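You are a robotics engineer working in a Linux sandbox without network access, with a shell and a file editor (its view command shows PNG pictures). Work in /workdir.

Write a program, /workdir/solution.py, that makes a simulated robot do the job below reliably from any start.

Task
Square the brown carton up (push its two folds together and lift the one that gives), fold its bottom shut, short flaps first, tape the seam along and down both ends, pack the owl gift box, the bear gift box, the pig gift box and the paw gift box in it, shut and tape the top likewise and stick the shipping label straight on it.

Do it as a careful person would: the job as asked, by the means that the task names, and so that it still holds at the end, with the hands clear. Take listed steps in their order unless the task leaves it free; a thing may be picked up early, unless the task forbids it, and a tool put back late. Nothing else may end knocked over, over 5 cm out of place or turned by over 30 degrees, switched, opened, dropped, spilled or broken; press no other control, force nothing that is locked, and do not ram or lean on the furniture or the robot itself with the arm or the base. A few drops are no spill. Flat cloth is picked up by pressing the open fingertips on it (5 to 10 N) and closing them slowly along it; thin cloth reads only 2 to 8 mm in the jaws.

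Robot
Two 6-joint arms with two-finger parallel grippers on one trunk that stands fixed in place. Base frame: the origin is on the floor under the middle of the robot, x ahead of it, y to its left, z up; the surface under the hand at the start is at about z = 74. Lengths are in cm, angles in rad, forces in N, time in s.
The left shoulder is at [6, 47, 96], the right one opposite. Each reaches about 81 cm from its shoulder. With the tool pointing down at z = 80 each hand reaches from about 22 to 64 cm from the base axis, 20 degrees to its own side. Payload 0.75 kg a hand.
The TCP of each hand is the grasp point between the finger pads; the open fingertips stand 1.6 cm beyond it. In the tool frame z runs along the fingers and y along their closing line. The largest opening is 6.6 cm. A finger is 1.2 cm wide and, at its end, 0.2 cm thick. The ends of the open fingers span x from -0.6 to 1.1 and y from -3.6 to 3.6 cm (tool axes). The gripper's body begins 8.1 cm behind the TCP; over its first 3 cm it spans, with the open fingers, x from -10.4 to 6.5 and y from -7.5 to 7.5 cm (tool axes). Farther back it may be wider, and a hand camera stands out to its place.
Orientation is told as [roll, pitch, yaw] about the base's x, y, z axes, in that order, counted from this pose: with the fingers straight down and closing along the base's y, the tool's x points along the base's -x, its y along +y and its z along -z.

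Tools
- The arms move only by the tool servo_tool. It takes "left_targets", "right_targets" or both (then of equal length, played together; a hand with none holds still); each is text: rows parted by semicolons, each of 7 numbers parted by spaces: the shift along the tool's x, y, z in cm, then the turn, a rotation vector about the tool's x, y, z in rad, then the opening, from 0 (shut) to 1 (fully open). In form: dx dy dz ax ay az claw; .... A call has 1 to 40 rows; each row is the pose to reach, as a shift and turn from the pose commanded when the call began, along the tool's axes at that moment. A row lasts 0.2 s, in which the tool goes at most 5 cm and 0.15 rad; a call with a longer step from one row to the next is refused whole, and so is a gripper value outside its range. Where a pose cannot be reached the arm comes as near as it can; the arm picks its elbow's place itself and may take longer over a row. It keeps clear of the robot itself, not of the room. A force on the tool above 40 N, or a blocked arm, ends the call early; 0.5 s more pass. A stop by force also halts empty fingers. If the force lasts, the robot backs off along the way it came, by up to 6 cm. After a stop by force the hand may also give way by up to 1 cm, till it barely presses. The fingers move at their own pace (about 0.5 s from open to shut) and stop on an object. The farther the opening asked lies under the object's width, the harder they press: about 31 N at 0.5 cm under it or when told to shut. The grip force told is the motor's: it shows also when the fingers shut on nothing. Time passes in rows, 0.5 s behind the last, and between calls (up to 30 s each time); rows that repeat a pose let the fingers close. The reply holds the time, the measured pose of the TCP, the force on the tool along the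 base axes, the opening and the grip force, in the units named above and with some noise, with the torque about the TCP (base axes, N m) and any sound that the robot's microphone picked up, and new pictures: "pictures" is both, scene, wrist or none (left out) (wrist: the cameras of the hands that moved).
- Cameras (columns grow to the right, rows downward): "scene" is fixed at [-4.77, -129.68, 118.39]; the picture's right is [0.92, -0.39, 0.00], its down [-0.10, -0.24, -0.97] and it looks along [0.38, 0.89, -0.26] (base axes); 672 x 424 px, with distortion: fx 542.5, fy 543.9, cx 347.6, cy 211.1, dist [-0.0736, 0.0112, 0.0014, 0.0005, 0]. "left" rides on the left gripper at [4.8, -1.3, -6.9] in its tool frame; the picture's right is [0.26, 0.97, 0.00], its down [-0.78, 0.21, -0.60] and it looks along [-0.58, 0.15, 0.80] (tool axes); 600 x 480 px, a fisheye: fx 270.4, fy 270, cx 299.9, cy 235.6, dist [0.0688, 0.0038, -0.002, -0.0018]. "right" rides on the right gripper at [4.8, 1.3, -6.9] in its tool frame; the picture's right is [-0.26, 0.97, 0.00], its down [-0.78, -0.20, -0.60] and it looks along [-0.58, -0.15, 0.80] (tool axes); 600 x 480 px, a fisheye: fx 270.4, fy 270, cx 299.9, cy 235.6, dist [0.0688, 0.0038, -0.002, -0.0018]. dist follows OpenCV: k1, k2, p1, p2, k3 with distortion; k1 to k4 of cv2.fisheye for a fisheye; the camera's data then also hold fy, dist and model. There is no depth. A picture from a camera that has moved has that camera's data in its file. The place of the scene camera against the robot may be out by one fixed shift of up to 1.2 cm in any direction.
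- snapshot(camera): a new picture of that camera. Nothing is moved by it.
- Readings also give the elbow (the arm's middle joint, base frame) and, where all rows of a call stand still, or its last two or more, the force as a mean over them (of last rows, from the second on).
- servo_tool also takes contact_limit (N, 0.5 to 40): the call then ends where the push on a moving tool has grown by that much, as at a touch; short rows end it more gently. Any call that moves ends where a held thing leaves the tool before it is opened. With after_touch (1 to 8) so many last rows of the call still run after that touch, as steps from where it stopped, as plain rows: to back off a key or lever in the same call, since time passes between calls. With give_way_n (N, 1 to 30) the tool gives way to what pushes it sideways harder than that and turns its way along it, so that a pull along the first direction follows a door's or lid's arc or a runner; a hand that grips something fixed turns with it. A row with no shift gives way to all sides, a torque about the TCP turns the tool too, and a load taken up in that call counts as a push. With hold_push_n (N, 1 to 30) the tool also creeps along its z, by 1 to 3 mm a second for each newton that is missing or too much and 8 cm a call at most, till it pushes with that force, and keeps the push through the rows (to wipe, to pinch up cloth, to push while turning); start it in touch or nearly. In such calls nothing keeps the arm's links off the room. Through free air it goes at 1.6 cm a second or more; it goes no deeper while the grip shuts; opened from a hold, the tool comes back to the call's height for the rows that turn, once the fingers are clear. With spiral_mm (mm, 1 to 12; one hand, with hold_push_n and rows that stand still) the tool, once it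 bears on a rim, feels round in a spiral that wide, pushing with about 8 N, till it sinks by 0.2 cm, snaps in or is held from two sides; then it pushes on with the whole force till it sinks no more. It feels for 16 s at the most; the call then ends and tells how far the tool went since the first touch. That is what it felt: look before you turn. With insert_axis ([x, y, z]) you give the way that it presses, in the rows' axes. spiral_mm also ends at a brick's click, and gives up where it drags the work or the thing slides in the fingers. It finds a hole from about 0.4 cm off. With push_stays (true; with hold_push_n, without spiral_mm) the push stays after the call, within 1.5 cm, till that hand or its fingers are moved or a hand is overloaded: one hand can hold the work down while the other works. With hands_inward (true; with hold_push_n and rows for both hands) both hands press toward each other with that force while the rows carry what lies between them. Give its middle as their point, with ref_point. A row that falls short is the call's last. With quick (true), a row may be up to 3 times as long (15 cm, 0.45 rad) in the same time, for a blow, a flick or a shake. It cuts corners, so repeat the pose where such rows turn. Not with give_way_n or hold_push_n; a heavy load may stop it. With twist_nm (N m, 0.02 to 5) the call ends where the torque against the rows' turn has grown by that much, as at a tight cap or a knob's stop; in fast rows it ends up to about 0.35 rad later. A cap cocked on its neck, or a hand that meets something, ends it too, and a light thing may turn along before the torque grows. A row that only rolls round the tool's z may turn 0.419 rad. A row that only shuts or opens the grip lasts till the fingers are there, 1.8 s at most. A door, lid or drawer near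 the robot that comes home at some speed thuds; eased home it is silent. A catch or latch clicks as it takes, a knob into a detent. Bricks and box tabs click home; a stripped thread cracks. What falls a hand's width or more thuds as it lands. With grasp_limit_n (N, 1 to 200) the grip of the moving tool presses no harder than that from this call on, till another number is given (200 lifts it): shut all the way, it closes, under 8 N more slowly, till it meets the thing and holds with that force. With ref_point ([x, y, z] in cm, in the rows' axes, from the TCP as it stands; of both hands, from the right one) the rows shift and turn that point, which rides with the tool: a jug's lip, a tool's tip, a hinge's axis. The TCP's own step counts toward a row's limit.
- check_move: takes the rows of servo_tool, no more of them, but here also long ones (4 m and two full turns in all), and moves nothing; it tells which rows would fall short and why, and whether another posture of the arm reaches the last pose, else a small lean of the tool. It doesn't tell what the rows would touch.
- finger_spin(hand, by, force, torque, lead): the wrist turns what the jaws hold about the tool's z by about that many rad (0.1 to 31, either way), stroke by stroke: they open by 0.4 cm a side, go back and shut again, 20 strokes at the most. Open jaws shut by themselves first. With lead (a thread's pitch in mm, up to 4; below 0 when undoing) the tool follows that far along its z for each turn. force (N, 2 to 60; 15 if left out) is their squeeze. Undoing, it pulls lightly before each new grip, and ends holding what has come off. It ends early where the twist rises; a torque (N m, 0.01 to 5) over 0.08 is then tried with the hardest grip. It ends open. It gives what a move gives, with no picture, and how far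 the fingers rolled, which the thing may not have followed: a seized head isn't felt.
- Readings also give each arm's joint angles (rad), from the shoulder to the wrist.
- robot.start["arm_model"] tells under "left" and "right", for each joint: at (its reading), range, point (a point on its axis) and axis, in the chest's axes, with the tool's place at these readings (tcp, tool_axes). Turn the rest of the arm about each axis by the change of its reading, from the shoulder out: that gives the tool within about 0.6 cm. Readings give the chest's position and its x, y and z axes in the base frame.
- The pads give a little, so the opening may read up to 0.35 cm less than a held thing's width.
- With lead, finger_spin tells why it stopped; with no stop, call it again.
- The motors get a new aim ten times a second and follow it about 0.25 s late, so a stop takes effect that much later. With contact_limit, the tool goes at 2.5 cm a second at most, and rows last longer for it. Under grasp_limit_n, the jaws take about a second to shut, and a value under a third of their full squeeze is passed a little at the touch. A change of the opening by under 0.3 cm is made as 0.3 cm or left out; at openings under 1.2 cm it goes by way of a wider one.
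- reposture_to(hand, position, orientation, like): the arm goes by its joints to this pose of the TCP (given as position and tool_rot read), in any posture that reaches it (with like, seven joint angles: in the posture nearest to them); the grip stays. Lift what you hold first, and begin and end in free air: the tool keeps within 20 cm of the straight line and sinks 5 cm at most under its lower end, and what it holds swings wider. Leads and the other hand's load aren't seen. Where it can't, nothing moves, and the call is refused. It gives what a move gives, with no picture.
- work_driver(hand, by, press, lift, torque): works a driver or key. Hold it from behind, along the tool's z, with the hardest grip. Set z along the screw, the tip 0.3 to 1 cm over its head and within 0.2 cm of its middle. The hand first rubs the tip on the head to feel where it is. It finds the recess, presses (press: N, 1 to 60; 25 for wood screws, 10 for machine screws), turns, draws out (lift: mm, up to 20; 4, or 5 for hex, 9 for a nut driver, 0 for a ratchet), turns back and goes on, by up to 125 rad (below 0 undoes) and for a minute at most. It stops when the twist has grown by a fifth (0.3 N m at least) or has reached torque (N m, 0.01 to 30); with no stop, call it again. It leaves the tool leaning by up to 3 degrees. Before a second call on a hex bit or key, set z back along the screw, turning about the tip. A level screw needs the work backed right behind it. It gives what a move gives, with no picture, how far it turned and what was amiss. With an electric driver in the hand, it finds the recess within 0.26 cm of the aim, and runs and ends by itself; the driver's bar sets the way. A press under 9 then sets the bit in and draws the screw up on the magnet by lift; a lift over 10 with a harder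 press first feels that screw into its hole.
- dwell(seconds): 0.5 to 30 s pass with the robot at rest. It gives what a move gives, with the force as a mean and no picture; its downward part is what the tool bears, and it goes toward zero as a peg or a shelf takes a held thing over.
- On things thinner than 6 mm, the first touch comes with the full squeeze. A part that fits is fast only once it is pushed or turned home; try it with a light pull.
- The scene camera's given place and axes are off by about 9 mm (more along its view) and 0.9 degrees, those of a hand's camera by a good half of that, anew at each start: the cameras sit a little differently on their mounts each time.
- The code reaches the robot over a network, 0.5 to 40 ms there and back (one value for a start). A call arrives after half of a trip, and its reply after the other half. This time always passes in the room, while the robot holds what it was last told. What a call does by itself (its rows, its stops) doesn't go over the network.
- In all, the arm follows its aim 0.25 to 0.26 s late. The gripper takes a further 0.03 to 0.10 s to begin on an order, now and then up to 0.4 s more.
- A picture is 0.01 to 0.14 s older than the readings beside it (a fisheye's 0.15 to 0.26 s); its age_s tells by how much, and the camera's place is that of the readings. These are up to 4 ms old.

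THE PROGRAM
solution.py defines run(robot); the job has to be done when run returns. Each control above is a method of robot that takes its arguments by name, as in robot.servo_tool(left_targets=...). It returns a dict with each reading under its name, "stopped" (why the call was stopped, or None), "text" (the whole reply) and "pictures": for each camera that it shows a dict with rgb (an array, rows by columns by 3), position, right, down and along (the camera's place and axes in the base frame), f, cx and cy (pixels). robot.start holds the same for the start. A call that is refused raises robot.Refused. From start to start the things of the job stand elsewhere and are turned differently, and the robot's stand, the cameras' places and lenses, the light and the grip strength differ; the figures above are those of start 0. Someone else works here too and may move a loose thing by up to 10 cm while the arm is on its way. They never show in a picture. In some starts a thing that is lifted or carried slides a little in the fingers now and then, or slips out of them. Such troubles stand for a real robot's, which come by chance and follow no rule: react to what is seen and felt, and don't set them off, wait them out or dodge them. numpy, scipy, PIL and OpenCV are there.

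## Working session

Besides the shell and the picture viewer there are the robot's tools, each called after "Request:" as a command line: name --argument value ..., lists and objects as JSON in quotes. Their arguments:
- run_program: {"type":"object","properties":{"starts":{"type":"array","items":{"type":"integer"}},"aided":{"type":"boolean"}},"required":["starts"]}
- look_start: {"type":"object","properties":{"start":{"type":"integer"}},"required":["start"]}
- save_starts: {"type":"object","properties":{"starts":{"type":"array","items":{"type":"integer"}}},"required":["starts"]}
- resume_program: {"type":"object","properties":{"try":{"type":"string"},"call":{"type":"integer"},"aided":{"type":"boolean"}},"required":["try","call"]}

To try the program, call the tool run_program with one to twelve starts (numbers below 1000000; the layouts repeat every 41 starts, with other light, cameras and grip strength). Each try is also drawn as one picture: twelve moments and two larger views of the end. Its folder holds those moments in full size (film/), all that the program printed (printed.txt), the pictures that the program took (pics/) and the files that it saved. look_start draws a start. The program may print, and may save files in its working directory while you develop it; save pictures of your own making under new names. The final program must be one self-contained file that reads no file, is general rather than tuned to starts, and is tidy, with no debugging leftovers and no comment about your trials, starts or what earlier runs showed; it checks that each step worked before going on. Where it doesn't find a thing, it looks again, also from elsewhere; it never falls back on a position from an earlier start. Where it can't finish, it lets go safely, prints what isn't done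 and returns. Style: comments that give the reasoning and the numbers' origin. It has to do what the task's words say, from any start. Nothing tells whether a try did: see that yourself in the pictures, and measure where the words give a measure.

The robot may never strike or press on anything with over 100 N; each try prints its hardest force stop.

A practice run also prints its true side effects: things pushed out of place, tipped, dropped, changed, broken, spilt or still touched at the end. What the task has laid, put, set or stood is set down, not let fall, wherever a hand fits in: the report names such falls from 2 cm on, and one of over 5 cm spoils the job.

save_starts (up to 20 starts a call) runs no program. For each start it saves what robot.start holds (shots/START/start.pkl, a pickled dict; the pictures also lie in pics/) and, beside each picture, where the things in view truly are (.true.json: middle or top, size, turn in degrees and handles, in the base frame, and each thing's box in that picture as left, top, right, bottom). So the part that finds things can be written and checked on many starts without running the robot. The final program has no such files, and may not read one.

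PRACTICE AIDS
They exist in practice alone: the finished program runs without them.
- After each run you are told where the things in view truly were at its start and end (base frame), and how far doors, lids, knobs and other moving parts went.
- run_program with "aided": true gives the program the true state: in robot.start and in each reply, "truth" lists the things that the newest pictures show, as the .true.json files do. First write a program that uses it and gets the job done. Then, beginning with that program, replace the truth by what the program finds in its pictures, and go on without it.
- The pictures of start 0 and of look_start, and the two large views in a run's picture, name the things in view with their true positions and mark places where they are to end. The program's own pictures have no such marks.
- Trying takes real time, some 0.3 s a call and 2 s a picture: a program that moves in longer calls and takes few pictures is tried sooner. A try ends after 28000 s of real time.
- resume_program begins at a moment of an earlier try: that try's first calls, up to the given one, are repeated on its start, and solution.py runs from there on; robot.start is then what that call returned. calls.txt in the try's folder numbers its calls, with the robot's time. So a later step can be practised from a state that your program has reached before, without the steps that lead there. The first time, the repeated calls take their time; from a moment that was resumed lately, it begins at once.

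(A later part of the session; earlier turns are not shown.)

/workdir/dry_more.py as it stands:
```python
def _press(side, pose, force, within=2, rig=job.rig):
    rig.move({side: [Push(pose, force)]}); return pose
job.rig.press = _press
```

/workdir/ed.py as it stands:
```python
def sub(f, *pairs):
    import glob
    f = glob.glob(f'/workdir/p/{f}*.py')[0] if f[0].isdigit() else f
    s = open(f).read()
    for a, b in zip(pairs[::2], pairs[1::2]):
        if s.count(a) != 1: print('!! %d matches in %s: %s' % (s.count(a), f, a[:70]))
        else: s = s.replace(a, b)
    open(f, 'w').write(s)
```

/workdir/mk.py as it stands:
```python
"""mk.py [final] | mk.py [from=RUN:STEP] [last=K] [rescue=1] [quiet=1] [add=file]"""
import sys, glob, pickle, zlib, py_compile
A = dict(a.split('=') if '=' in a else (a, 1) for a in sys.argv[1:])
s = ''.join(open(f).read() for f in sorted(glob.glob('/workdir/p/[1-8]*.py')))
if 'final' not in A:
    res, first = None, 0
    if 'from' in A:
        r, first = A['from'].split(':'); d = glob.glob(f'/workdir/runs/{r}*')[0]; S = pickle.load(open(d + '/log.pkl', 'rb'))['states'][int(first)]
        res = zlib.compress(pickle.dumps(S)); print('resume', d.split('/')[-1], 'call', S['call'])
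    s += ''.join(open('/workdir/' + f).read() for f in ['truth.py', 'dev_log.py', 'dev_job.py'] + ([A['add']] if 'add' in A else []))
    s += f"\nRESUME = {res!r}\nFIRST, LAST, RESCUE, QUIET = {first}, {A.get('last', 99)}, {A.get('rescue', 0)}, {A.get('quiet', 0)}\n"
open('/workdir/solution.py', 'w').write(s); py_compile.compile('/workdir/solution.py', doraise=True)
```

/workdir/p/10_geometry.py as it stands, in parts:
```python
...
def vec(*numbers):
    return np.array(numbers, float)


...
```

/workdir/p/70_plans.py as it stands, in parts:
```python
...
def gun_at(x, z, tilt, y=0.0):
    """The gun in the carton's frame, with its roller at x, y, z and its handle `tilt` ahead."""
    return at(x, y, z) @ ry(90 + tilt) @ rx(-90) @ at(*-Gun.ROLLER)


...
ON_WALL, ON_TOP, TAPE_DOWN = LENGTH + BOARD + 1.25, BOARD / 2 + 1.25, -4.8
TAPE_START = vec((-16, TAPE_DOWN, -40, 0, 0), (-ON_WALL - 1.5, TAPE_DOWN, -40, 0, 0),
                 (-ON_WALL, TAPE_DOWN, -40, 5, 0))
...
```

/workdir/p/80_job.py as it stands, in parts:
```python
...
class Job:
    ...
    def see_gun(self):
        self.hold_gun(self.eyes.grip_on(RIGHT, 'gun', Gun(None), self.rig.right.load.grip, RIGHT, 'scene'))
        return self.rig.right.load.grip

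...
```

```bash
cd /workdir && cat p/70_plans.py
```

```text
# ==== Planning the steps ==========================================================================
# Each planner lists the ways in which a step could be done and returns the one with most room.

PAD = at(z=0.5)  # the pads bear 0.5 cm behind the fingertips; a held thing swivels about that point
ALL_ROUND = range(-180, 180, 45)


def plan_look(scene, hand, beside, target, distance, slope, azimuth=None):
    """A pose from which the hand's camera looks down on a point at about this slope. The point is
    put some 20 degrees from the fingers' line, where the open fingers hide nothing."""
    o = options(azimuth=range(-180, 180, 20), slope=slope - vec(0, 10, 20, 30, -10),
                roll=range(-180, 180, 30), off=(8, 20, 32), far=(1, 0.85, 1.2))
    paths = (at(*target) @ rz(o.azimuth) @ ry(o.slope) @ rx(o.roll) @ at(-distance * o.far)
             @ ry(o.off - 90) @ DOWN @ at(*-CAMERA[hand.side]))
    cost = ((o.slope - slope) / 15) ** 2 + ((o.off - 20) / 20) ** 2 + (4 * (o.far - 1)) ** 2
    cost += norm(posture(hand.side, paths)[0] - posture(hand.side, hand.aim)[0]) / 300
    if azimuth is not None:
        cost += (wrap(o.azimuth - azimuth) / 25) ** 2
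    return scene.best(hand.side, paths, 1, scene.blocks(), o, cost, hand.load.bulk, beside, 3.5)


def plan_tour(scene, side, beside, random):
    """Nine poses that look at the things, in postures as unlike each other as can be."""
    marks = np.array([place(block.pose) for block in scene.blocks()])
    o = options(draw=range(1500))
    targets = 0.7 * random.choice(marks, o.draw.shape) + 0.3 * marks.mean(0)
    azimuth, slope, roll, far = random.uniform((-180, 30, -70, 20), (180, 90, 70, 34), o.draw.T.shape + (4,)).T
    paths = (at(*np.moveaxis(targets, -1, 0)) @ rz(azimuth) @ ry(slope) @ rx(roll) @ at(-far) @ ry(-70)
             @ DOWN @ at(*-CAMERA[side]))
    plans = scene.ranked(side, paths, 1, scene.blocks(), o, beside=beside, enough=5, count=90)
    poses = np.array([plan.path[0] for plan in plans if plan.room > 4])
    expect(len(poses) >= 9, f'the {side} hand has no room to look round')
    joints, chosen = posture(side, poses)[0] / (20, 15, 25, 25, 18, 80), [0]
    while len(chosen) < 9:
        chosen.append(norm(joints[:, None] - joints[chosen]).min(1).argmax())
    return poses[sorted(chosen, key=lambda k: -joints[k, 5])]


# ---- Gift boxes

def plan_take_gift(scene, name, side):
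    """Across a side that fits the jaws, at the box's middle, so that it hangs in balance."""
    gift = scene.things[name]
    fits = [a for a, half in ((0, gift.half[1]), (90, gift.half[0])) if 2 * half < JAW - 1]
    o = options(azimuth=[a + turn for a in fits for turn in (0, 180)],
                lean=(-25, -12, 0, 10, 20, 28, 36, 45), tilt=(0, -12, 12), along=(0, -1, 1))
    grips = rz(o.azimuth) @ at(o.along) @ pointing(0, o.lean, 0, o.tilt) @ PAD
    cost = ((o.lean - PACKING_LEAN) / 15) ** 2 + (o.tilt / 8) ** 2 + o.along ** 2
    return scene.best(side, gift.pose @ grips @ at(z=vec(-13, -6, 0)), 1, scene.blocks(name), o, cost,
                      enough=1.2)


def plan_park_gift(scene, gift, side, grip, needed, packer):
    """To a free place that the other steps don't need, within easy reach of the hand that packs."""
    radius = norm(gift.half[:2])
    spots = lattice(range(22, 64, 2), range(-50, 44, 2), [TABLE + gift.half[2]])
    there = balls(spots[:, None], radius)
    free = np.column_stack([scene.gaps(there, scene.blocks()).min(1), gap_between(there, needed),
                            scene.inside_edge(spots) - radius + 1])
    reach = norm((spots - SHOULDER[packer])[:, :2])
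    costs = ((np.maximum(5 - free, 0) ** 2).sum(1) / 2 + 99 * (free.min(1) < 1)
             + (np.maximum(np.abs(reach - 46) - 8, 0) / 3) ** 2 + norm(spots - place(gift.pose)) / 30)
    o = options(spot=np.argsort(costs)[:300], turn=range(0, 360, 20))
    k = o.spot.astype(int)
    paths = at(spots[k, 0], spots[k, 1], spots[k, 2] + vec(7, 0)) @ rz(o.turn) @ grip
    return scene.best(side, paths, 1, scene.blocks(), o, costs[k], enough=3)


# Where the boxes go, long side across the seam. Two rows fill the width; the columns stay near the
# middle, because the hand's rail is 15 cm long. The longest box shares its column with the lowest.
SLOTS = {'owl': (4, -2.9), 'bear': (-4, -3.6), 'pig': (-4, 4.2), 'paw': (4, 5.0)}
PACKING_LEAN = 28  # lifts the hand's bracket over the rim, and still keeps its camera off the boxes


def plan_pack(scene, carton, name, side, grip):
    """Down near the middle, out to the slot below the rim but above the other boxes, and down.

    The box may come down a little tilted; it then stands on an edge and settles when let go.
    """
    half, (x, y) = vec(*GIFT_SIZES[name]) / 2, SLOTS[name]
    o = options(turn=(90, -90), pitch=(0, -6, 6, -14, 14, -22, 22), tilt=(0, -8, 8, -15, 15))
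    attitude = rz(o.turn) @ rx(o.tilt) @ ry(o.pitch)
    floor = 1.5 * BOARD - WALL + np.abs(attitude[..., 2, :3]) @ half
    heights = floor + vec(19, 9, 5.5, 0)
    paths = carton.pose @ at(x * vec(0.7, 1, 1, 1), y * vec(0.3, 0.5, 1, 1), heights) @ attitude @ grip
    blocks = scene.blocks('carton', *GIFT_SIZES) + worked_on(carton.blocks(), 0.1)
    load = Block(carton.pose @ at(z=-WALL), vec(LENGTH, WIDTH, 4.5), 7.5)
    return scene.best(side, paths, 0.92, blocks + [load], o, (o.pitch / 12) ** 2 + (o.tilt / 20) ** 2,
                      enough=1.5)


# ---- Squaring up

def plan_drag(scene, flat, goal):
    """Open fingertips, pressed on the middle of the flat carton, slide it over the table."""
    o = options(roll=ALL_ROUND, y=(-9, -12, -15))
    track = blend(flat.pose, goal.pose, vec(0, 0, 0.33, 0.67, 1, 1))
    paths = track @ at(0, o.y, vec(6, 1.2, 1.2, 1.2, 1.2, 6)) @ pointing(o.roll, 0)
    blocks = scene.blocks('carton')
    plan = scene.best(RIGHT, paths, 1, blocks, o, np.abs(o.y + 9) / 3 + np.abs(o.roll) / 400)
    sweep = moved(track, flat.bulk)
    gaps = scene.gaps(sweep, blocks)[:, len(FIXED) + 2:]
    spare = (gaps - np.minimum(gaps[0], 1.5)).min(initial=0)
    return tightened(plan, 2 + 2 * spare)._replace(swept=np.concatenate([plan.swept, sweep], 1))


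def on_arc(angle):
    """Where the right fold is, in the flat carton's frame, when the short walls have risen so."""
    return at(0, -LENGTH - 2 * WIDTH * cos(angle), BOARD + 2 * WIDTH * sin(angle))


OVERBEND = 133  # creases spring back by some 45 degrees, and the walls' go no further than 135


def plan_square(scene, flat):
    """The ends of shut fingers against the two folds, leaning so that nothing else touches them.
    A flat pad would bear on both layers and hold them shut."""
    o = options(x=(0, -2.5, 2.5), lean=(35, 40, 46), swing=(0, -20, 20, -40, 40), roll=(90, -90))
    cost = (o.x / 3) ** 2 + (o.swing / 30) ** 2
    blocks = scene.blocks('carton')
    wall = Block(flat.pose @ at(0, LENGTH) @ rx(5) @ at(z=WIDTH), vec(DEPTH, 0.2, WIDTH), 5)
    paths = (flat.pose @ at(o.x, LENGTH + vec(2.2, 2.2, 0.3, 5, 12), vec(8, 0, 0, 6, 17))
             @ pointing(o.swing - 90, o.lean, o.roll))
    left = scene.best(LEFT, paths, 0, blocks + [wall], o, cost + ((o.lean - 42) / 15) ** 2)
    way = np.concatenate([at(0, -LENGTH - 2 * WIDTH - 2.2, vec(8, 0)),
                          on_arc(vec(2, 30, 60, 90, 110, OVERBEND))])
    paths = flat.pose @ at(o.x) @ way @ pointing(o.swing + 90, o.lean, o.roll)
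    right = scene.best(RIGHT, paths, 0, blocks, o,
                       cost + ((o.lean - 35) / 15) ** 2 + ((o.x - left.choice.x) / 3) ** 2)
    # Overbent, the left wall leans far out, and the carton may have slid 2 cm that way.
    leaning = flat.pose @ at(0, LENGTH + 2) @ rx(90 - OVERBEND) @ at(z=WIDTH)
    sweep = moved(leaning, filling((DEPTH, 0.2, WIDTH), 0.8))
    return tightened(left, scene.gaps(sweep, blocks).min()), right


def lying(flat):
    """The carton as it lies once squared, with its frame at the rim of the bottom flaps."""
    return Carton(flat.pose @ at(-WALL / 2, 0, WIDTH + BOARD) @ rz(-90) @ rx(90))


def plan_stand(scene, tube, goal):
    """The upper bottom flap is pinched close to its crease, where it hardly bends. The carton is
    tipped onto its top flaps and turned, just clear of the table."""
    o = options(roll=(0, 180), lean=(0, -10, 10, -20, 20), short=(0.8, 2.2), turn=(0, 180), lift=(3, 9))
    grip = at(0, WIDTH + BOARD / 2, o.short) @ pointing(0, o.lean, o.roll)
    slanted = at(0, WIDTH + BOARD / 2, o.short) @ pointing(0, o.lean, o.roll, -10)  # clears the bench
    middle = tube.pose @ at(z=-WALL / 2)
    share, tipped = vec(0, 0.05, 0.15, 0.4, 0.7, 1, 1), vec(90, 60, 30, 0, 0, 0, 0)
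    x, y, _ = (place(middle) + np.outer(share, place(goal.pose) - place(middle))).T
    z = TABLE + (WIDTH + BOARD) * sin(tipped) + DEPTH * cos(tipped) + o.lift * vec(1, 1, 1, 1, 1, 1, 0)
    track = (at(x, y, z) @ rz(yaw(middle) + share * wrap(yaw(goal.pose) + o.turn - yaw(middle)))
             @ rx(tipped) @ at(z=WALL / 2))
    paths = chain(tube.pose @ at(0, vec(0.5, 0), vec(11, 0)) @ slanted, track @ grip, at(z=9.5) @ track[:, -1:] @ grip)
    cost = (o.lean / 15) ** 2 + o.short / 2 + o.lift / 20
    blocks = scene.blocks('carton')
    frames = chain(np.tile(tube.pose, (1, 2, 1, 1)), track, track[:, -1:])
    sweeps = moved(track, tube.bulk)
    cost = cost[:, 0] + np.maximum(2 - scene.gaps(sweeps, blocks).min((1, 2)), 0) ** 2
    flap = Block(frames @ tube.parts[3].pose @ at(z=-1.5), tube.parts[3].half, 9)
    return scene.best(RIGHT, paths, 0.9, blocks + [flap], o, cost)


# ---- Flaps

def plan_bend(scene, carton, pair, angle):
    """Both hands at once push opposite flaps round their creases, so that the light carton stays
    where it is. The fingertips go nearer to the crease as the flap turns in, not to run off it."""
    inward = angle > 0
    flaps = carton.flaps[list(pair)]
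    first = min(flaps.min(), 60) - 25 if inward else flaps.max() + 28
    angles = np.r_[first, np.linspace(first, angle, 9)]
    radii = np.interp(np.abs(angles), (45, 90, 130), (6.3, 5.3, 4.8))
    heights = np.r_[max(FLAP * cos(flaps).max() + 3, 7), (radii * cos(angles))[1:]]
    # Past 90 degrees a finger that leans more would bear on the rim.
    lean = 10 if not inward else 42 if angle <= 90 else 20
    o = options(lean=lean + vec(0, -12, 8), tilt=(0, -15, 15, -28, 28, -40, 40), roll=ALL_ROUND)
    cost = ((o.lean - lean) / 15) ** 2 + (o.tilt / 35) ** 2 + (o.roll % 90) / 200
    way = at(radii * sin(angles), 0, heights) @ pointing(0, o.lean, o.roll, o.tilt)
    panels = [block for i, block in enumerate(carton.blocks()) if i not in pair]
    blocks = scene.blocks('carton') + worked_on(panels, 3)
    creases = carton.pose @ carton.creases[list(pair)]
    if norm(place(creases[0]) - SHOULDER[LEFT]) - norm(place(creases[0]) - SHOULDER[RIGHT]) > \
            norm(place(creases[1]) - SHOULDER[LEFT]) - norm(place(creases[1]) - SHOULDER[RIGHT]):
        creases = creases[::-1]
    return best_pair(*(scene.ranked(side, crease @ way, 0, blocks, o, cost, enough=1.5, count=8)
                       for side, crease in zip(SIDES, creases)))


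def plan_slide(scene, carton, goal):
    """One flap is pinched down to its crease, and the carton is led over the table by it."""
    standing = [i for i in range(4) if abs(carton.flaps[i]) < 55]
    expect(standing, 'no flap stands up to lead the carton by')
    o = options(flap=standing, roll=(90, -90), tilt=(0, -15, 15), short=(0.8, 2.5))
    flap = o.flap.astype(int)
    share = vec(0, 0, 0.25, 0.5, 0.75, 1, 1)
    track = (at(*np.outer(place(goal.pose) - place(carton.pose), share)) @ carton.pose
             @ rz(share * wrap(yaw(goal.pose) - yaw(carton.pose), 180)))
    creases = track @ carton.creases[flap] @ ry(carton.flaps[flap])
    paths = creases @ at(z=o.short + vec(10, 0, 0, 0, 0, 0, 10)) @ pointing(0, 0, o.roll, o.tilt)
    cost = (o.tilt / 20) ** 2 + o.short / 2 + (carton.flaps[flap] / 40) ** 2
    edge = Block(creases @ at(z=FLAP / 2 - 1.5), vec(0.2, WIDTH, FLAP / 2), 9)
    return scene.best(RIGHT, paths, 0.6, scene.blocks('carton') + [edge], o, cost)


# ---- Taping

GUN_HANG = 48  # by about so much the gun swivels in the fingers once it is lifted


def gun_grip(hang):
    """The hand in the gun's frame: at the front of the handle, which is nearest to its balance,
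    and with the camera toward the nose, so that the handle has room to swivel up."""
    return at(4.85) @ pointing(0, hang, 180) @ PAD


def gun_at(x, z, tilt, y=0.0):
    """The gun in the carton's frame, with its roller at x, y, z and its handle `tilt` ahead."""
    return at(x, y, z) @ ry(90 + tilt) @ rx(-90) @ at(*-Gun.ROLLER)


def plan_take_gun(scene, gun):
    """The wrist's end stop may be in the way; a grip a little askew just turns the gun."""
    o = options(askew=(0, -4, 4, -8, 8, -12, 12), hang=(0, 10, -10, 25))
    paths = gun.pose @ at(4.85, 0, vec(13, 5, 0)) @ rz(o.askew) @ at(-4.85) @ gun_grip(o.hang)
    scene = scene.without('gun')
    scene.bare = np.maximum(scene.bare, 3)  # there is no other grip, whatever lies near
    return scene.best(RIGHT, paths, 0.8, scene.blocks(), o,
                      (o.askew / 10) ** 2 + (o.hang / 15) ** 2, enough=1)


# The roller's way: x, z, the gun's tilt, and the push along x and z. The roller's radius is 1.25.
# Tape sticks under about 4 N. At the far corner the roller goes wide and without a push, because it
# would catch in the step between the flaps and the wall.
ON_WALL, ON_TOP, TAPE_DOWN = LENGTH + BOARD + 1.25, BOARD / 2 + 1.25, -4.8
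TAPE_START = vec((-16, TAPE_DOWN, -40, 0, 0), (-ON_WALL - 1.5, TAPE_DOWN, -40, 0, 0),
                 (-ON_WALL, TAPE_DOWN, -40, 5, 0))
TAPE_UP = vec((-ON_WALL, 0.2, -40, 5.5, 1), (-12.2, 1.1, -35, 4, -3), (-11.3, ON_TOP, -25, 1.5, -7),
              (-9, ON_TOP, -10, 1.5, -12))
TAPE_HALF = vec((-3, ON_TOP, 0, 2, -13),)
TAPE_ON = vec((5, ON_TOP, 15, 2, -13), (10, ON_TOP, 35, 2, -12))
TAPE_OVER = vec((12, ON_TOP, 40, 1, -9), (13, ON_TOP, 45, 0, -4), (14.3, 0.9, 62, 0, 0),
                (14.3, -1.5, 62, 0, 0), (ON_WALL, -1.5, 62, -7, 0))
TAPE_END = vec((ON_WALL, TAPE_DOWN - 0.3, 62, -7, -1),)
TAPE_CUT = vec(*[(ON_WALL, TAPE_DOWN - 0.3, tilt, -4.5, 0) for tilt in (48, 40, 32, 24)])
TAPE_OFF = vec((17, TAPE_DOWN, 35, 0, 0), (16, 8, 10, 0, 0))


def plan_hold(scene, carton):
    """The left hand's two holds: open, with a finger on each long flap and its camera looking
    along the seam; and, once the tape holds the flaps, shut and beside the gun's way."""
    shut = carton.with_flaps(range(4), 90)
    blocks = scene.blocks('carton', 'gun') + worked_on(shut.blocks(), 5)
    o = options(azimuth=(150, 160, 170, 180), lean=(28, 35, 42, 48))
    paths = carton.pose @ at(6, 0, vec(10, 0.3)) @ pointing(o.azimuth, o.lean)
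    both = scene.best(LEFT, paths, 1, blocks, o, ((o.azimuth - 170) / 25) ** 2 + ((o.lean - 35) / 15) ** 2)
    o = options(azimuth=(95, 110, 125, 140), lean=(40, 47), x=(1, 3))
    paths = carton.pose @ at(o.x, -5.8, vec(5, 0.4)) @ pointing(o.azimuth, o.lean)
    return both, scene.best(LEFT, paths, 0, blocks, o, ((o.azimuth - 110) / 25) ** 2 + o.x / 5 - o.lean / 50 + 1)


def plan_tape(scene, carton, grip, holds):
    halves = (np.vstack([TAPE_START, TAPE_UP, TAPE_HALF]),
              np.vstack([TAPE_ON, TAPE_OVER, TAPE_END, TAPE_CUT, TAPE_OFF]))
    path = carton.pose @ gun_at(*np.vstack(halves).T[:3]) @ grip
    beside = np.repeat([hold.swept[-1] for hold in holds], [len(half) for half in halves], 0)
    return scene.best(RIGHT, path[None], 0.3, scene.blocks('carton', 'gun'), options(only=[0]),
                      load=moved(inv(grip), Gun.bulk), beside=beside, enough=1.5)


# ---- Turning over

def plan_steady(scene, carton):
    """The left fingertips on the taped end, to pin the carton while the right ones push in."""
    o = options(azimuth=range(140, 260, 20), lean=(10, 20, 30, 40), x=(1, 3))
    paths = carton.pose @ at(o.x, 5.5, vec(8, 0.4)) @ pointing(o.azimuth, o.lean)
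    return scene.best(LEFT, paths, 0, scene.blocks('carton'), o, (o.lean / 40) ** 2 + o.x / 5)


def plan_turn_over(scene, carton, goal):
    """A shut carton offers only one grip: the side edge of a long flap at its open end. One finger
    nudges the short flap in to get behind it. The carton is rolled over about the seam with that
    flap passing over the top. The hand then points upward, which the table doesn't allow, so the
    carton is set on its far edge and laid down while the flap swivels in the fingers."""
    o = options(pitch=(28, 34), level=(2, 8), high=(20, 23), late=(0, 1), flap=(1, -1))
    half = carton.height / 2
    start = carton.pose @ at(z=-half)

    def grip(pitch, out=0.0):
        return (at(1.8 - LENGTH - out, o.flap * (WIDTH + BOARD / 2), 3.7 - half)
                @ pointing(0, 90 - pitch) @ PAD)

    tilts = (o.pitch + o.level) * vec(1, 0.75, 0.5, 0.25, 0)
    landing = (goal.pose @ at(LENGTH + 0.2, 0, -goal.height) @ ry(tilts)
               @ at(-LENGTH - 0.2, 0, half + BOARD / 2) @ rx(180))
    rolled = np.linspace(0, 1, 9)
    share = np.where(o.late, rolled ** 2, rolled)
    first, last = place(start) + 8 * Z, place(landing[:, :1]) + 4 * Z
    x, y, z = np.moveaxis(first + share[..., None] * (last - first), -1, 0)
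    z = z + (TABLE + o.high - z) * sin(180 * rolled)
    track = (at(x, y, z) @ rz(yaw(start) + share * wrap(yaw(goal.pose) - yaw(start)))
             @ ry(tilts[:, :1] * np.maximum(2 * rolled - 1, 0)) @ rx(180 * o.flap * rolled))
    paths = chain(start @ at(z=vec(10, 0, 0)) @ grip(o.pitch, vec(5, 4, 0)), track @ grip(o.pitch),
                  landing @ grip(tilts - o.level),
                  at(z=vec(0, 10)) @ landing[:, -1:] @ grip(-o.level, 5))
    blocks = scene.blocks('carton')
    gaps = scene.gaps(moved(track, balls(carton.bulk[:, :3] + half * Z, 2.5)), blocks, bare=-1)
    cost = (o.pitch - 28) / 10 + (o.high - 20) / 20 + o.level / 20 + (o.flap < 0)
    cost = cost[:, 0] + np.maximum(2.5 - gaps.min((1, 2)), 0) ** 2
    return scene.best(RIGHT, paths, 0.5, blocks, o, cost)


# ---- The label

LABEL_BITE = 1.6  # of the 2.4 cm that overhang the feeder


def plan_take_label(scene, feeder):
    """By the faces of its free end, with the hand as level as its bulk allows; then back and up."""
    o = options(roll=(90, -90), askew=(0, -10, 10, -20, 20, -30, 30), lean=(70, 62))
    paths = (feeder.pose @ at(LABEL_BITE) @ rz(o.askew)
             @ at(vec(-6, -3.5, 0, -2, -5, -6), 0, vec(5, -0.2, -0.2, 0.2, 2, 14))
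             @ pointing(0, o.lean, o.roll))
    return scene.best(LEFT, paths, 0.5, scene.blocks('feeder'), o,
                      (o.askew / 15) ** 2 + (70 - o.lean) / 8)


def plan_stick_label(scene, carton, taken):
    """On one half of the top, along the seam, as the leaflet shows. The far end hangs lower and
    sticks first. The right fingertips then pin the label, since its glue clings to the left ones,
    and pat it down all over."""
    blocks = scene.blocks('carton') + worked_on(carton.with_flaps(range(4), 90).blocks(), 9)
    o = options(half=(3.8, -3.8))
    paths = (carton.pose @ at(Label.HALF[0] - LABEL_BITE, o.half) @ rz(180 + taken.askew)
             @ at(vec(-0.5, 0, 0, -3, -5, -8), 0, vec(7, 3, 0.8, 0.8, 1.5, 7))
             @ pointing(0, np.minimum(taken.lean, vec(70, 68, 65, 65, 65, 65)), taken.roll))
    left = scene.best(LEFT, paths, 0.2, blocks, o)
    middle = carton.pose @ at(0, left.choice.half, 0.4)
    o = options(azimuth=range(-90, 91, 30), lean=(10, 25), roll=(0, 180))
    paths = middle @ at(0.5, 0, vec(6, 0)) @ pointing(o.azimuth, o.lean, o.roll)
    return left, scene.best(RIGHT, paths, 0, blocks, o, o.lean / 50, beside=left.swept[2], enough=1.5)


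# ---- Where each step is done

SHORT_FOLD, LONG_FOLD = 125, 90  # a crease that is held for a minute springs back by 36 degrees
SPLAY, SPLAYED = {SHORT: -45, LONG: -85}, (-15, -15, -40, -40)


def cheapest(candidates, planner):
    """Of (cost, value) pairs, the value for which the planner's plans add least, with these."""
    lowest, choice = np.inf, None
    for cost, value in sorted(candidates, key=lambda candidate: candidate[0]):
        plans, more = [], iter(planner(value))
        while cost < lowest - 0.3:
            plan = next(more, None)
            if plan is None:
                lowest, choice = cost, (value, plans)
            else:
                plans.append(plan)
                cost += plan.cost
    expect(choice, 'there is no room for the carton on the table')
    return choice


def carton_spots(scene, carton, xs, ys, azimuths, inside):
    """Places where the carton stands clear, with its middle at least `inside` the table's edge."""
    for x, y, azimuth in lattice(xs, ys, azimuths):
        spot = carton.standing(x, y, azimuth)
        room = scene.gaps(moved(spot.pose, spot.bulk), scene.blocks('carton')).min()
        margin = scene.inside_edge(place(spot.pose)) - inside
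        if room > 1 and margin > 0:
            yield max(4 - room, 0) ** 2 / 3 + max(4 - margin, 0) ** 2 / 8, spot


def taping_plans(scene, carton):
    holds = plan_hold(scene, carton)
    yield from holds
    for hang in (GUN_HANG - 8, GUN_HANG + 7):
        yield plan_tape(scene, carton, gun_grip(hang), holds)


def closing_plans(scene, carton):
    yield from taping_plans(scene, carton)
    yield from plan_bend(scene, carton.with_flaps(SHORT, 90), LONG, LONG_FOLD)
    yield from plan_bend(scene, carton, SHORT, SHORT_FOLD)


def upright_at(carton, flaps):
    return Carton(None, flaps, floored=True).standing(*place(carton.pose)[:2], yaw(carton.pose))


def choose_taping_spot(scene):
    """The gun gets round both ends only if the seam runs from the far right to the near left."""
    def plans(carton):
        yield from taping_plans(scene, upright_at(carton, SPLAYED))
        shut = carton.with_flaps(range(4), 90)
        x, y, _ = place(carton.pose)
        yield plan_turn_over(scene, shut, upright_at(carton, SPLAYED).standing(x, y + 6, 105))
        yield plan_steady(scene, shut)
        yield from closing_plans(scene, carton)

    spots = carton_spots(scene, Carton(None), range(32, 49, 2), range(-26, -3, 2), (127, 135, 143, 151), 7.5)
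    return cheapest([(cost + (norm(place(spot.pose) - SHOULDER[RIGHT]) / 4 - 11.7) ** 2 / 4, spot)
                     for cost, spot in spots], plans)


def packing_plans(scene, carton, side):
    for name in ('paw', 'pig', 'owl', 'bear'):
        yield plan_pack(scene, carton, name, side, pointing(0, PACKING_LEAN) @ PAD)


def choose_packing_spot(scene, taping, side=LEFT):
    """Near enough to the left arm, and where the right one can set the carton down and fetch it."""
    def plans(carton):
        yield from packing_plans(scene, carton, side)
        yield plan_turn_over(scene, taping.with_flaps(range(4), 90), carton)
        yield plan_slide(scene, carton, upright_at(taping, SPLAYED))
        for pair in (LONG, SHORT):
            yield from plan_bend(scene, carton.with_flaps(pair, 0), pair, SPLAY[pair])

    return cheapest(carton_spots(scene, upright_at(taping, SPLAYED), range(28, 47, 2), range(-18, 13, 2),
                                 (85, 95, 105, 115, 125, 135), 5.5), plans)


def choose_squaring_spot(scene, flat, taping):
    """Where the carton lies, or else the nearest place with room for both hands at its folds."""
    def plans(spot):
        yield from plan_square(scene, spot)
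        yield plan_stand(scene, lying(Flat(spot.pose @ at(0, 2))), taping)
        if spot is not flat:
            yield plan_drag(scene, flat, spot)

    spots = [(0, flat)]
    for x, y, turn in lattice(range(-15, 7, 3), range(-12, 19, 3), (0, -12, 12, -24, 24)):
        middle = at(x, y) @ flat.pose @ Flat.MIDDLE @ rz(turn)
        ends = apply(middle, [(0, -LENGTH - WIDTH - 3, 0), (0, LENGTH + WIDTH + 3, 0)])
        if scene.inside_edge(ends).min() > 7:
            spots.append((6 + np.hypot(x, y) / 8 + abs(turn) / 15, Flat(middle @ inv(Flat.MIDDLE))))
    return cheapest(spots, plans)
```

```bash
cd /workdir && export OMP_NUM_THREADS=1 OPENBLAS_NUM_THREADS=1; python3 - <<'E'
from ed import sub
sub('70', "TAPE_START = vec((-16, TAPE_DOWN, -40, 0, 0), (-ON_WALL", "TAPE_START = vec((-16, -1, -40, 0, 0), (-ON_WALL")
sub('80', "frame @ gun_at(-19, 2, -40) @ self.see_gun()", "frame @ gun_at(*TAPE_START[0, :3]) @ self.see_gun()")
E
time python3 dry.py "[0,9,1,3]"
```

```text
0 left 1116s cpu 15: 
9 left 706s cpu 18: TROUBLE 13 the hand does not get into the carton with the pig box < pack_one
1 left 615s cpu 11: TROUBLE 11 the hand does not get into the carton with the pig box < pack_one
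3 left 1085s cpu 20: 
real	0m37.764s
user	1m3.621s
sys	0m0.583s
```

```bash
cd /workdir && python3 mk.py rescue=1 last=6 && cat o.sh
```

```text
#!/bin/bash
cd /workdir; cat $(ls -dt runs/* | head -1)/out.txt
```

Request:
run_program --starts '[0]' --aided true

```text
start 0: the program crashed; ended at 142 s after 81 calls; force stops 0; side effects: pk owl is still touched; picture: runs/063_start0/film.png
truly, at the start (base frame, cm): owl gift box middle [43.1, 8.4, 76.1], turned -102.0 degrees; brown carton inside top [37.0, -23.0, 82.3], turned -90.0 degrees; bear gift box middle [34.1, 15.7, 75.6], turned -117.0 degrees; pig gift box middle [29.8, 4.2, 75.7], turned 160.0 degrees; paw gift box middle [34.9, -8.5, 75.4], turned 88.0 degrees; shipping label middle [53.5, 1.5, 81.5], turned -90.0 degrees; brown carton back wall middle [41.5, -39.0, 75.1], turned to 178.0 degrees (shut 90.0, open 0.0); brown carton right wall middle [41.5, -42.0, 74.5], turned to 2.0 degrees (shut 90.0, open 0.0); brown carton back bottom flap middle [32.4, -39.0, 75.1], turned to 0.0 degrees (shut 90.0, open 0.0); brown carton back top flap middle [50.6, -39.0, 75.1], turned to 0.0 degrees (shut 90.0, open 0.0); brown carton right bottom flap middle [32.8, -42.0, 74.5], turned to -0.0 degrees (shut 90.0, open 0.0); brown carton right top flap middle [50.2, -42.0, 74.5], turned to -0.0 degrees (shut 90.0, open 0.0); brown carton front bottom flap middle [32.4, -23.0, 74.2], turned to 0.0 degrees (shut 90.0, open 0.0); brown carton left wall middle [41.5, -20.0, 74.8], turned to 2.0 degrees (shut 90.0, open 0.0); brown carton front top flap middle [50.6, -23.0, 74.2], turned to 0.0 degrees (shut 90.0, open 0.0); brown carton left bottom flap middle [32.8, -20.0, 74.8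], turned to 0.0 degrees (shut 90.0, open 0.0)
truly, at the end (base frame, cm): brown carton middle [41.5, -23.0, 74.2], turned -90.0 degrees; owl gift box middle [43.7, 7.9, 76.5], turned -102.0 degrees; brown carton inside top [37.0, -23.0, 82.3], turned -90.0 degrees; bear gift box middle [34.1, 15.7, 75.6], turned -117.0 degrees; pig gift box middle [29.8, 4.2, 75.7], turned 160.0 degrees; paw gift box middle [34.9, -8.5, 75.4], turned 88.0 degrees; shipping label middle [53.5, 1.5, 81.5], turned -90.0 degrees; label feeder middle [56.1, 1.5, 77.7], turned -90.0 degrees; brown carton left wall middle [41.5, -20.0, 74.8], turned to 2.0 degrees (shut 90.0, open 0.0); brown carton left top flap middle [50.2, -20.0, 74.8], turned to 0.0 degrees (shut 90.0, open 0.0); brown carton left bottom flap middle [32.8, -20.0, 74.8], turned to 0.0 degrees (shut 90.0, open 0.0); brown carton back bottom flap middle [32.4, -39.0, 75.1], turned to 0.0 degrees (shut 90.0, open 0.0); brown carton front top flap middle [50.6, -23.0, 74.2], turned to 0.0 degrees (shut 90.0, open 0.0); brown carton right bottom flap middle [32.8, -42.0, 74.5], turned to -0.0 degrees (shut 90.0, open 0.0); brown carton front bottom flap middle [32.4, -23.0, 74.2], turned to 0.0 degrees (shut 90.0, open 0.0); picket fence middle [39.5, 42.5, 75.9], turned -90.0 degrees
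truly, parts that move: brown carton back wall turns from 90 (shut) to 0 (open) degrees: 178 at the start, 178 to 178 on the way, 178 at the end; brown carton right wall turns from 90 (shut) to 0 (open) degrees: 2 at the start, 2 to 2 on the way, 2 at the end; brown carton back bottom flap turns from 90 (shut) to 0 (open) degrees: 0 at the start, 0 to 0 on the way, 0 at the end; brown carton back top flap turns from 90 (shut) to 0 (open) degrees: 0 at the start, 0 to 0 on the way, 0 at the end; brown carton right bottom flap turns from 90 (shut) to 0 (open) degrees: -0 at the start, -0 to -0 on the way, -0 at the end; brown carton right top flap turns from 90 (shut) to 0 (open) degrees: -0 at the start, -0 to -0 on the way, -0 at the end; brown carton front bottom flap turns from 90 (shut) to 0 (open) degrees: 0 at the start, 0 to 0 on the way, 0 at the end; brown carton left wall turns from 90 (shut) to 0 (open) degrees: 2 at the start, 2 to 2 on the way, 2 at the end
Traceback (most recent call last):
  File "solution.py", line 2289, in run
    def run(robot): dev_run(Proxy(robot), _run)
                    ~~~~~~~^^^^^^^^^^^^^^^^^^^^
  File "solution.py", line 2199, in dev_run
    pickle.dump({k: getattr(DEV, k) for k in ('shots', 'calls', 'looks', 'states')}, open('log.pkl', 'wb'))
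    ~~~~~~~~~~~^^^^^^^^^^^^^^^^^^^^^^^^^^^^^^^^^^^^^^^^^^^^^^^^^^^^^^^^^^^^^^^^^^^^^^^^^^^^^^^^^^^^^^^^^^^^
_pickle.PicklingError: Can't pickle <class '<run_path>.Block'>: import of module '<run_path>' failed
```

```bash
cd /workdir && ./o.sh
```

```text
    0 == 0 find the things call 0
  108 faults [-3.1 -0.1 -0.4  3.7  1.3 -3.   0.6  0.1 -0.1] [ 3.   0.1 -0.3  0.3 -0.7 -0.4 -0.8 -1.  -0.5]
  108 carton [-2.   0.8  0.   3.2] gun [ 1.   0.9 -0.   4.4] feeder [ 1.8  1.2 -0.   2.3] owl [1.6 1.  0.  2.3] bear [1.3 0.7 0.  2.1] pig [1.8 0.5 0.  2.3] paw [ 2.2  0.7 -0.   2.7]
  108 == 1 lay the work out call 69
  108 == 2 make room call 69
  134 #0 BAD owl ls 0.98 err [ 1.6  1.1 -0.   2. ]
  136 #1 BAD owl ls 0.98 err [ 1.6  1.  -0.   1.7]
  139 #2 BAD owl l 1.12 err [ 1.7  1.  -0.   2.2]
  142 TROUBLE a finger met the owl box < make_room:1777 take_gift:1790
  142 Traceback (most recent call last):
  File "solution.py", line 2195, in dev_run
    try: main(robot)
         ~~~~^^^^^^^
  File "solution.py", line 2097, in run
    step()
    ~~~~^^
  File "solution.py", line 2283, in go
    try: step()
         ~~~~^^
  File "solution.py", line 1777, in make_room
    self.take_gift(name, side)
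    ~~~~~~~~~~~~~~^^^^^^^^^^^^
  File "solution.py", line 1790, in take_gift
    expect(near(hand.now, goal, 0.9, 5), f'a finger met the {name} box')
    ~~~~~~^^^^^^^^^^^^^^^^^^^^^^^^^^^^^^^^^^^^^^^^^^^^^^^^^^^^^^^^^^^^^^
  File "solution.py", line 28, in expect
    raise Trouble(complaint)
<run_path>.Trouble: a finger met the owl box

  142 real 141 s, 54 calls, 30 pictures
```

```bash
cd /workdir && cat d2.py && sed -n 30,81p p/55_fit.py && grep -n "def truly" -A12 p/20_arm.py && ls runs/063_start0/pics | head -5 && ls runs/063_start0/pics | wc -l
```

```text
import pickle, glob, json, sys, os, time
from PIL import Image
for _f in sorted(glob.glob('/workdir/p/[1-8]*.py')): exec(compile(open(_f).read(), _f, 'exec'))
np.set_printoptions(suppress=True, linewidth=200, precision=2)
def rdir(n=None):
    return sorted(glob.glob('/workdir/runs/*'))[-1] if n is None else glob.glob('/workdir/runs/%03d_*' % int(n))[0]
def picture(f):
    d = json.load(open(f[:-4] + '.json')); d['rgb'] = np.array(Image.open(f).convert('RGB')); return d
def load(f): return View(f[:-4].split('_')[-1], picture(f))
def shot(n):
    T = {}
    for f in glob.glob(f'/workdir/shots/{n}/pics/*.true.json'):
        for t in json.load(open(f))['things']: T[t['name']] = t
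    return pickle.load(open(f'/workdir/shots/{n}/start.pkl', 'rb')), T
def sheet(ims, cols=3, w=600, names=None, out='/workdir/tmp/a.png'):
    o = []
    for k, im in enumerate(ims):
        name = str(names[k]) if names else ''
        if isinstance(im, str):
            name = name or os.path.basename(im)[:-4]
            f = im; im = np.array(Image.open(im).convert('RGB'))
            if f.endswith('left.png') or f.endswith('right.png'): im = im[::-1, ::-1]
        if im.ndim == 2: im = np.dstack([np.uint8(np.clip(im * 255., 0, 255))] * 3)
        im = cv2.resize(np.ascontiguousarray(im), (w, int(im.shape[0] * w / im.shape[1])), interpolation=cv2.INTER_AREA if w < im.shape[1] else cv2.INTER_CUBIC)
        cv2.putText(im, name, (4, 14), 0, 0.45, (255, 255, 0), 1, cv2.LINE_AA)
        o.append(im)
    rows = [o[i:i + cols] for i in range(0, len(o), cols)]
    hs = [max(i.shape[0] for i in r) for r in rows]
    W = np.zeros((sum(hs), w * min(cols, len(o)), 3), np.uint8); y = 0
    for r, h in zip(rows, hs):
        for k, im in enumerate(r): W[y:y + im.shape[0], k * w:(k + 1) * w] = im
        y += h
    Image.fromarray(W).save(out)
exec(open('/workdir/truth.py').read())
def start_views(S):
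    arms = np.vstack([Hand(s, S).bulk() for s in SIDES])
    return [View(c, S['pictures'][c], arms) for c in ('left', 'right', 'scene')]
def start_scene(n):
    f = f'/workdir/tmp/scene{n}.pkl'
    S, T = shot(n); sc = Scene()
    for k in (*GIFT_SIZES, 'feeder', 'flat'): sc.things[k.replace('flat', 'carton')] = true_thing(T, k)
    if os.path.exists(f):
        G, sc.edge, sc.bare = pickle.load(open(f, 'rb')); sc.things['gun'] = Gun(G); return S, sc
    V = start_views(S); v = V[2]
    # register the scene camera by the true boxes' pixels, then find the gun by its red parts
    red = np.float32((v.colour[..., 0] > .65) & (v.colour[..., 1] > -.35))
    o = options(x=np.arange(20, 62, .7), y=np.arange(-80, -32, .7), a=np.arange(-30, 46, 3))
    P = np.vstack([lattice(np.linspace(-5.7, 6, 9), (-.9, .9), (-1.3, 1.5)), Gun.HUB + place(rz(np.arange(0, 360, 15)) @ at(3.3, 0, 2.8))])
    G = (at(o.x, o.y, 76.9) @ rz(o.a))[:, 0]
    s = np.concatenate([v.sample(cv2.GaussianBlur(red, (0, 0), 1.5), v.project(apply(g, P))).mean(1) for g in np.array_split(G, 8)])
    sc.things['gun'] = Gun(G[s.argmax()])
    map_table(sc, V)
    pickle.dump((G[s.argmax()], sc.edge, sc.bare), open(f, 'wb'))
    return S, sc
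def draw(sc, extra=(), dots=None, k=2):
    im = np.dstack([np.where(sc.bare > 0, 255, 170)] * 3).astype(np.uint8)
    im[MAP_X[:, None] < np.polyval(sc.edge, MAP_Y)] = (200, 220, 255)
    im = cv2.resize(im[::-1, ::-1].copy(), None, fx=k / 2, fy=k / 2, interpolation=cv2.INTER_NEAREST)
    px = lambda P: np.int32(np.c_[(MAP_Y[-1] - P[:, 1]), (MAP_X[-1] - P[:, 0])] * k)
    if dots is not None:
        for p in px(dots): cv2.circle(im, tuple(map(int, p)), 0, (255, 120, 255))
    for col, bl in [((0, 0, 0), sc.blocks())] + [(c, t.blocks()) for c, t in zip([(255, 0, 0), (0, 160, 0), (0, 0, 255), (200, 120, 0)], extra)]:
        for b in bl: cv2.polylines(im, [cv2.convexHull(px(apply(b.pose, lattice(*[(-h, h) for h in b.half]))))], True, col, 1)
    return im
def overlay(v, pose, dashes, blocks=(), col=(0, 255, 0), k=1, im=None):
    im = cv2.resize(v.rgb, None, fx=k, fy=k, interpolation=cv2.INTER_CUBIC) if im is None else im
    d = dashes[~hidden(place(pose), dashes.mean(1), blocks)]
    for a, b in (v.project(d, pose) + .5) * k - .5:
        cv2.line(im, tuple(np.int32(16 * a).tolist()), tuple(np.int32(16 * (a + .5 * (b - a))).tolist()), col, 1, cv2.LINE_AA, 4)
    return im
def pmap(f, xs):
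    from multiprocessing import Pool
    with Pool(2) as p: return p.map(f, xs)
def old_log(r):
    """yields (n, reply, truth so far) of an experiment run"""
    T = {}
    for e in pickle.load(open(rdir(r) + '/log.pkl', 'rb')):
        t = e['reply'].get('truth') or []
        now = {x['name']: x for x in (t['things'] if isinstance(t, dict) else t)}
        T = {**T, **now}
        yield e['n'], e['reply'], T
def bare_bulk(reply): return np.vstack([Hand(s, reply).bulk() for s in SIDES])
import zlib
def log_of(r):
    d = rdir(r); L = pickle.load(open(d + '/log.pkl', 'rb'))
    if not os.path.exists(d + '/crc.pkl'):
        pickle.dump({zlib.crc32(np.array(Image.open(f).convert('RGB')).tobytes()): f for f in glob.glob(d + '/pics/*.png')}, open(d + '/crc.pkl', 'wb'))
    F = pickle.load(open(d + '/crc.pkl', 'rb'))
    for s in L['shots']: s['file'] = F.get(s['crc'])
    return L
def eyes_of(n):
    S, T = shot(n); rig = Rig(SimpleNamespace(start=S), Scene()); return Eyes(rig), T
def err(th, tr):
    if tr is None: return vec(0, 0, 0)
    per = 90 if isinstance(th, Gift) and th.half[0] == th.half[1] else th.PERIOD
    return vec(*(place(th.pose) - place(tr.pose))[:2], wrap(yaw(th.pose) - yaw(tr.pose), per))
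SHAPES = {'carton': Flat(at(z=TABLE)), 'gun': Gun(at(z=TABLE + Gun.HEIGHT)), 'feeder': Feeder(at(z=TABLE + Feeder.HEIGHT)), **{name: Gift(at(z=TABLE + size[2] / 2), size) for name, size in GIFT_SIZES.items()}}
def show(v, *things, k=1, mask=None):
    im = cv2.resize(v.rgb if mask is None else np.uint8(v.rgb * (1 - .6 * mask[..., None]) + .6 * mask[..., None] * (255, 0, 255)), None, fx=k, fy=k, interpolation=cv2.INTER_CUBIC)
    for t, c in zip(things, [(0, 255, 0), (255, 0, 0), (0, 160, 255)] + [(255, 255, 0)] * 9):
        if t is not None: overlay(v, v.pose, apply(t.pose, t.outline), t.blocks(), c, k, im)
    return im
    Where edges are dense, as in print, meeting one proves little."""
    reach, points = edges.shape[1] // 2, np.arange(len(edges))
    clutter = 0.12 + 2.5 * ndimage.gaussian_filter1d(edges, 10, mode='constant')
    for blur in blurs:
        gain = np.log1p(ndimage.gaussian_filter1d(edges / clutter, blur, mode='constant') * 2.5 * blur)
        gain[:, [0, 1, -2, -1]] = 0
        pull = np.gradient(gain, axis=1)
        ease = inv(levers.T * weights @ levers / blur ** 2 + np.eye(starts.shape[1]))
        for _ in range(8):
            steps = np.clip(np.rint(starts @ levers.T).astype(int) + reach, 0, 2 * reach)
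            starts = starts + 1.5 * (pull[points, steps] * weights @ levers - so_far - starts) @ ease
    return starts[np.argmax(gain[points, steps] @ weights - norm(so_far + starts) ** 2 / 2)]


def fit_outline(view, model, others, mean, spread, random):
    """Improves a Gaussian belief by one picture. `model` gives, for values of the unknowns, the
    camera's pose and the things; `others` are further blocks that may hide these.

    Returns the new mean and covariance, the share of the outline that is in sight, and the share
    of that which lies on edges.
    """
    root = np.linalg.cholesky(spread + 1e-10 * np.eye(len(mean)))

    def drawn(change):
        pose, things = model(mean + root @ change)
        dashes = np.concatenate([apply(thing.pose, thing.outline.reshape(-1, 3)) for thing in things])
        return view.project(dashes, pose).reshape(-1, 2, 2), dashes.reshape(-1, 2, 3), pose, things

    change = np.zeros(len(mean))
    for reach, blurs, count in ((48, (7, 4, 2.5, 1.5), 200), (24, (4, 2.5, 1.5), 80), (10, (1.3,), 1)):
        pixels, dashes, pose, things = drawn(change)
        middles, spans = pixels.mean(1), pixels[:, 1] - pixels[:, 0]
        facing = ~hidden(place(pose), dashes.mean(1), sum((thing.blocks() for thing in things), others))
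        seen = facing & (view.sample(view.clear, middles) > 0.5)
        if seen.sum() < 8:
            return mean, spread, 0, 0
        tangents = (spans / norm(spans)[:, None])[seen]
        shifts = [drawn(change + 0.01 * unit)[0].mean(1) - middles for unit in np.eye(len(mean))]
        levers = np.einsum('knd,nd->nk', np.array(shifts)[:, seen] / 0.01, tangents[:, ::-1] * (1, -1))
        edges = edges_across(view, middles[seen], tangents, reach)
        # Neighbouring dashes err alike, so only about every 4 cm or 20 pixels tell something new.
        weights = np.minimum(norm(spans) / 20, norm(dashes[:, 1] - dashes[:, 0]) / 4)[seen]
        starts = random.normal(size=(count, len(mean))) * np.linspace(0, reach / 40, count)[:, None]
        step = settle(edges, levers, weights, change, starts, blurs)
        change = change + step
    steps = np.clip(np.rint(levers @ step).astype(int) + reach, 0, 2 * reach)
    met = ndimage.maximum_filter1d(edges, 5)[np.arange(len(edges)), steps]
    left = inv(levers.T * weights * met @ levers / 1.5 ** 2 + np.eye(len(mean)))
    return (mean + root @ change, root @ left @ root.T, seen.sum() / facing.sum(),
            np.average(met, weights=weights))


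48:def truly(side, reading, faults):
49-    """Where a hand is, given the faults of its six joints' zeros and of its foot's place."""
50-    return at(*faults[6:]) @ tip_at(side, posture(side, reading)[0] + faults[:6])
51-
52-
53-def joint_room(joints, span):
54-    """How far a posture is from its limits, with 4 degrees counted like 1 cm of clearance."""
55-    return np.minimum(np.minimum(joints - JOINT_LOW, JOINT_HIGH - joints).min(-1) / 4, REACH - span)
56-
57-
58-# Bulk is told by balls: x, y, z, radius and depth, which is how far behind the fingertips the ball
59-# lies. What is carried has depth 0, like the fingertips: it may touch what is worked on.
60-
000_left.json
000_left.png
000_right.json
000_right.png
000_scene.json
60
```

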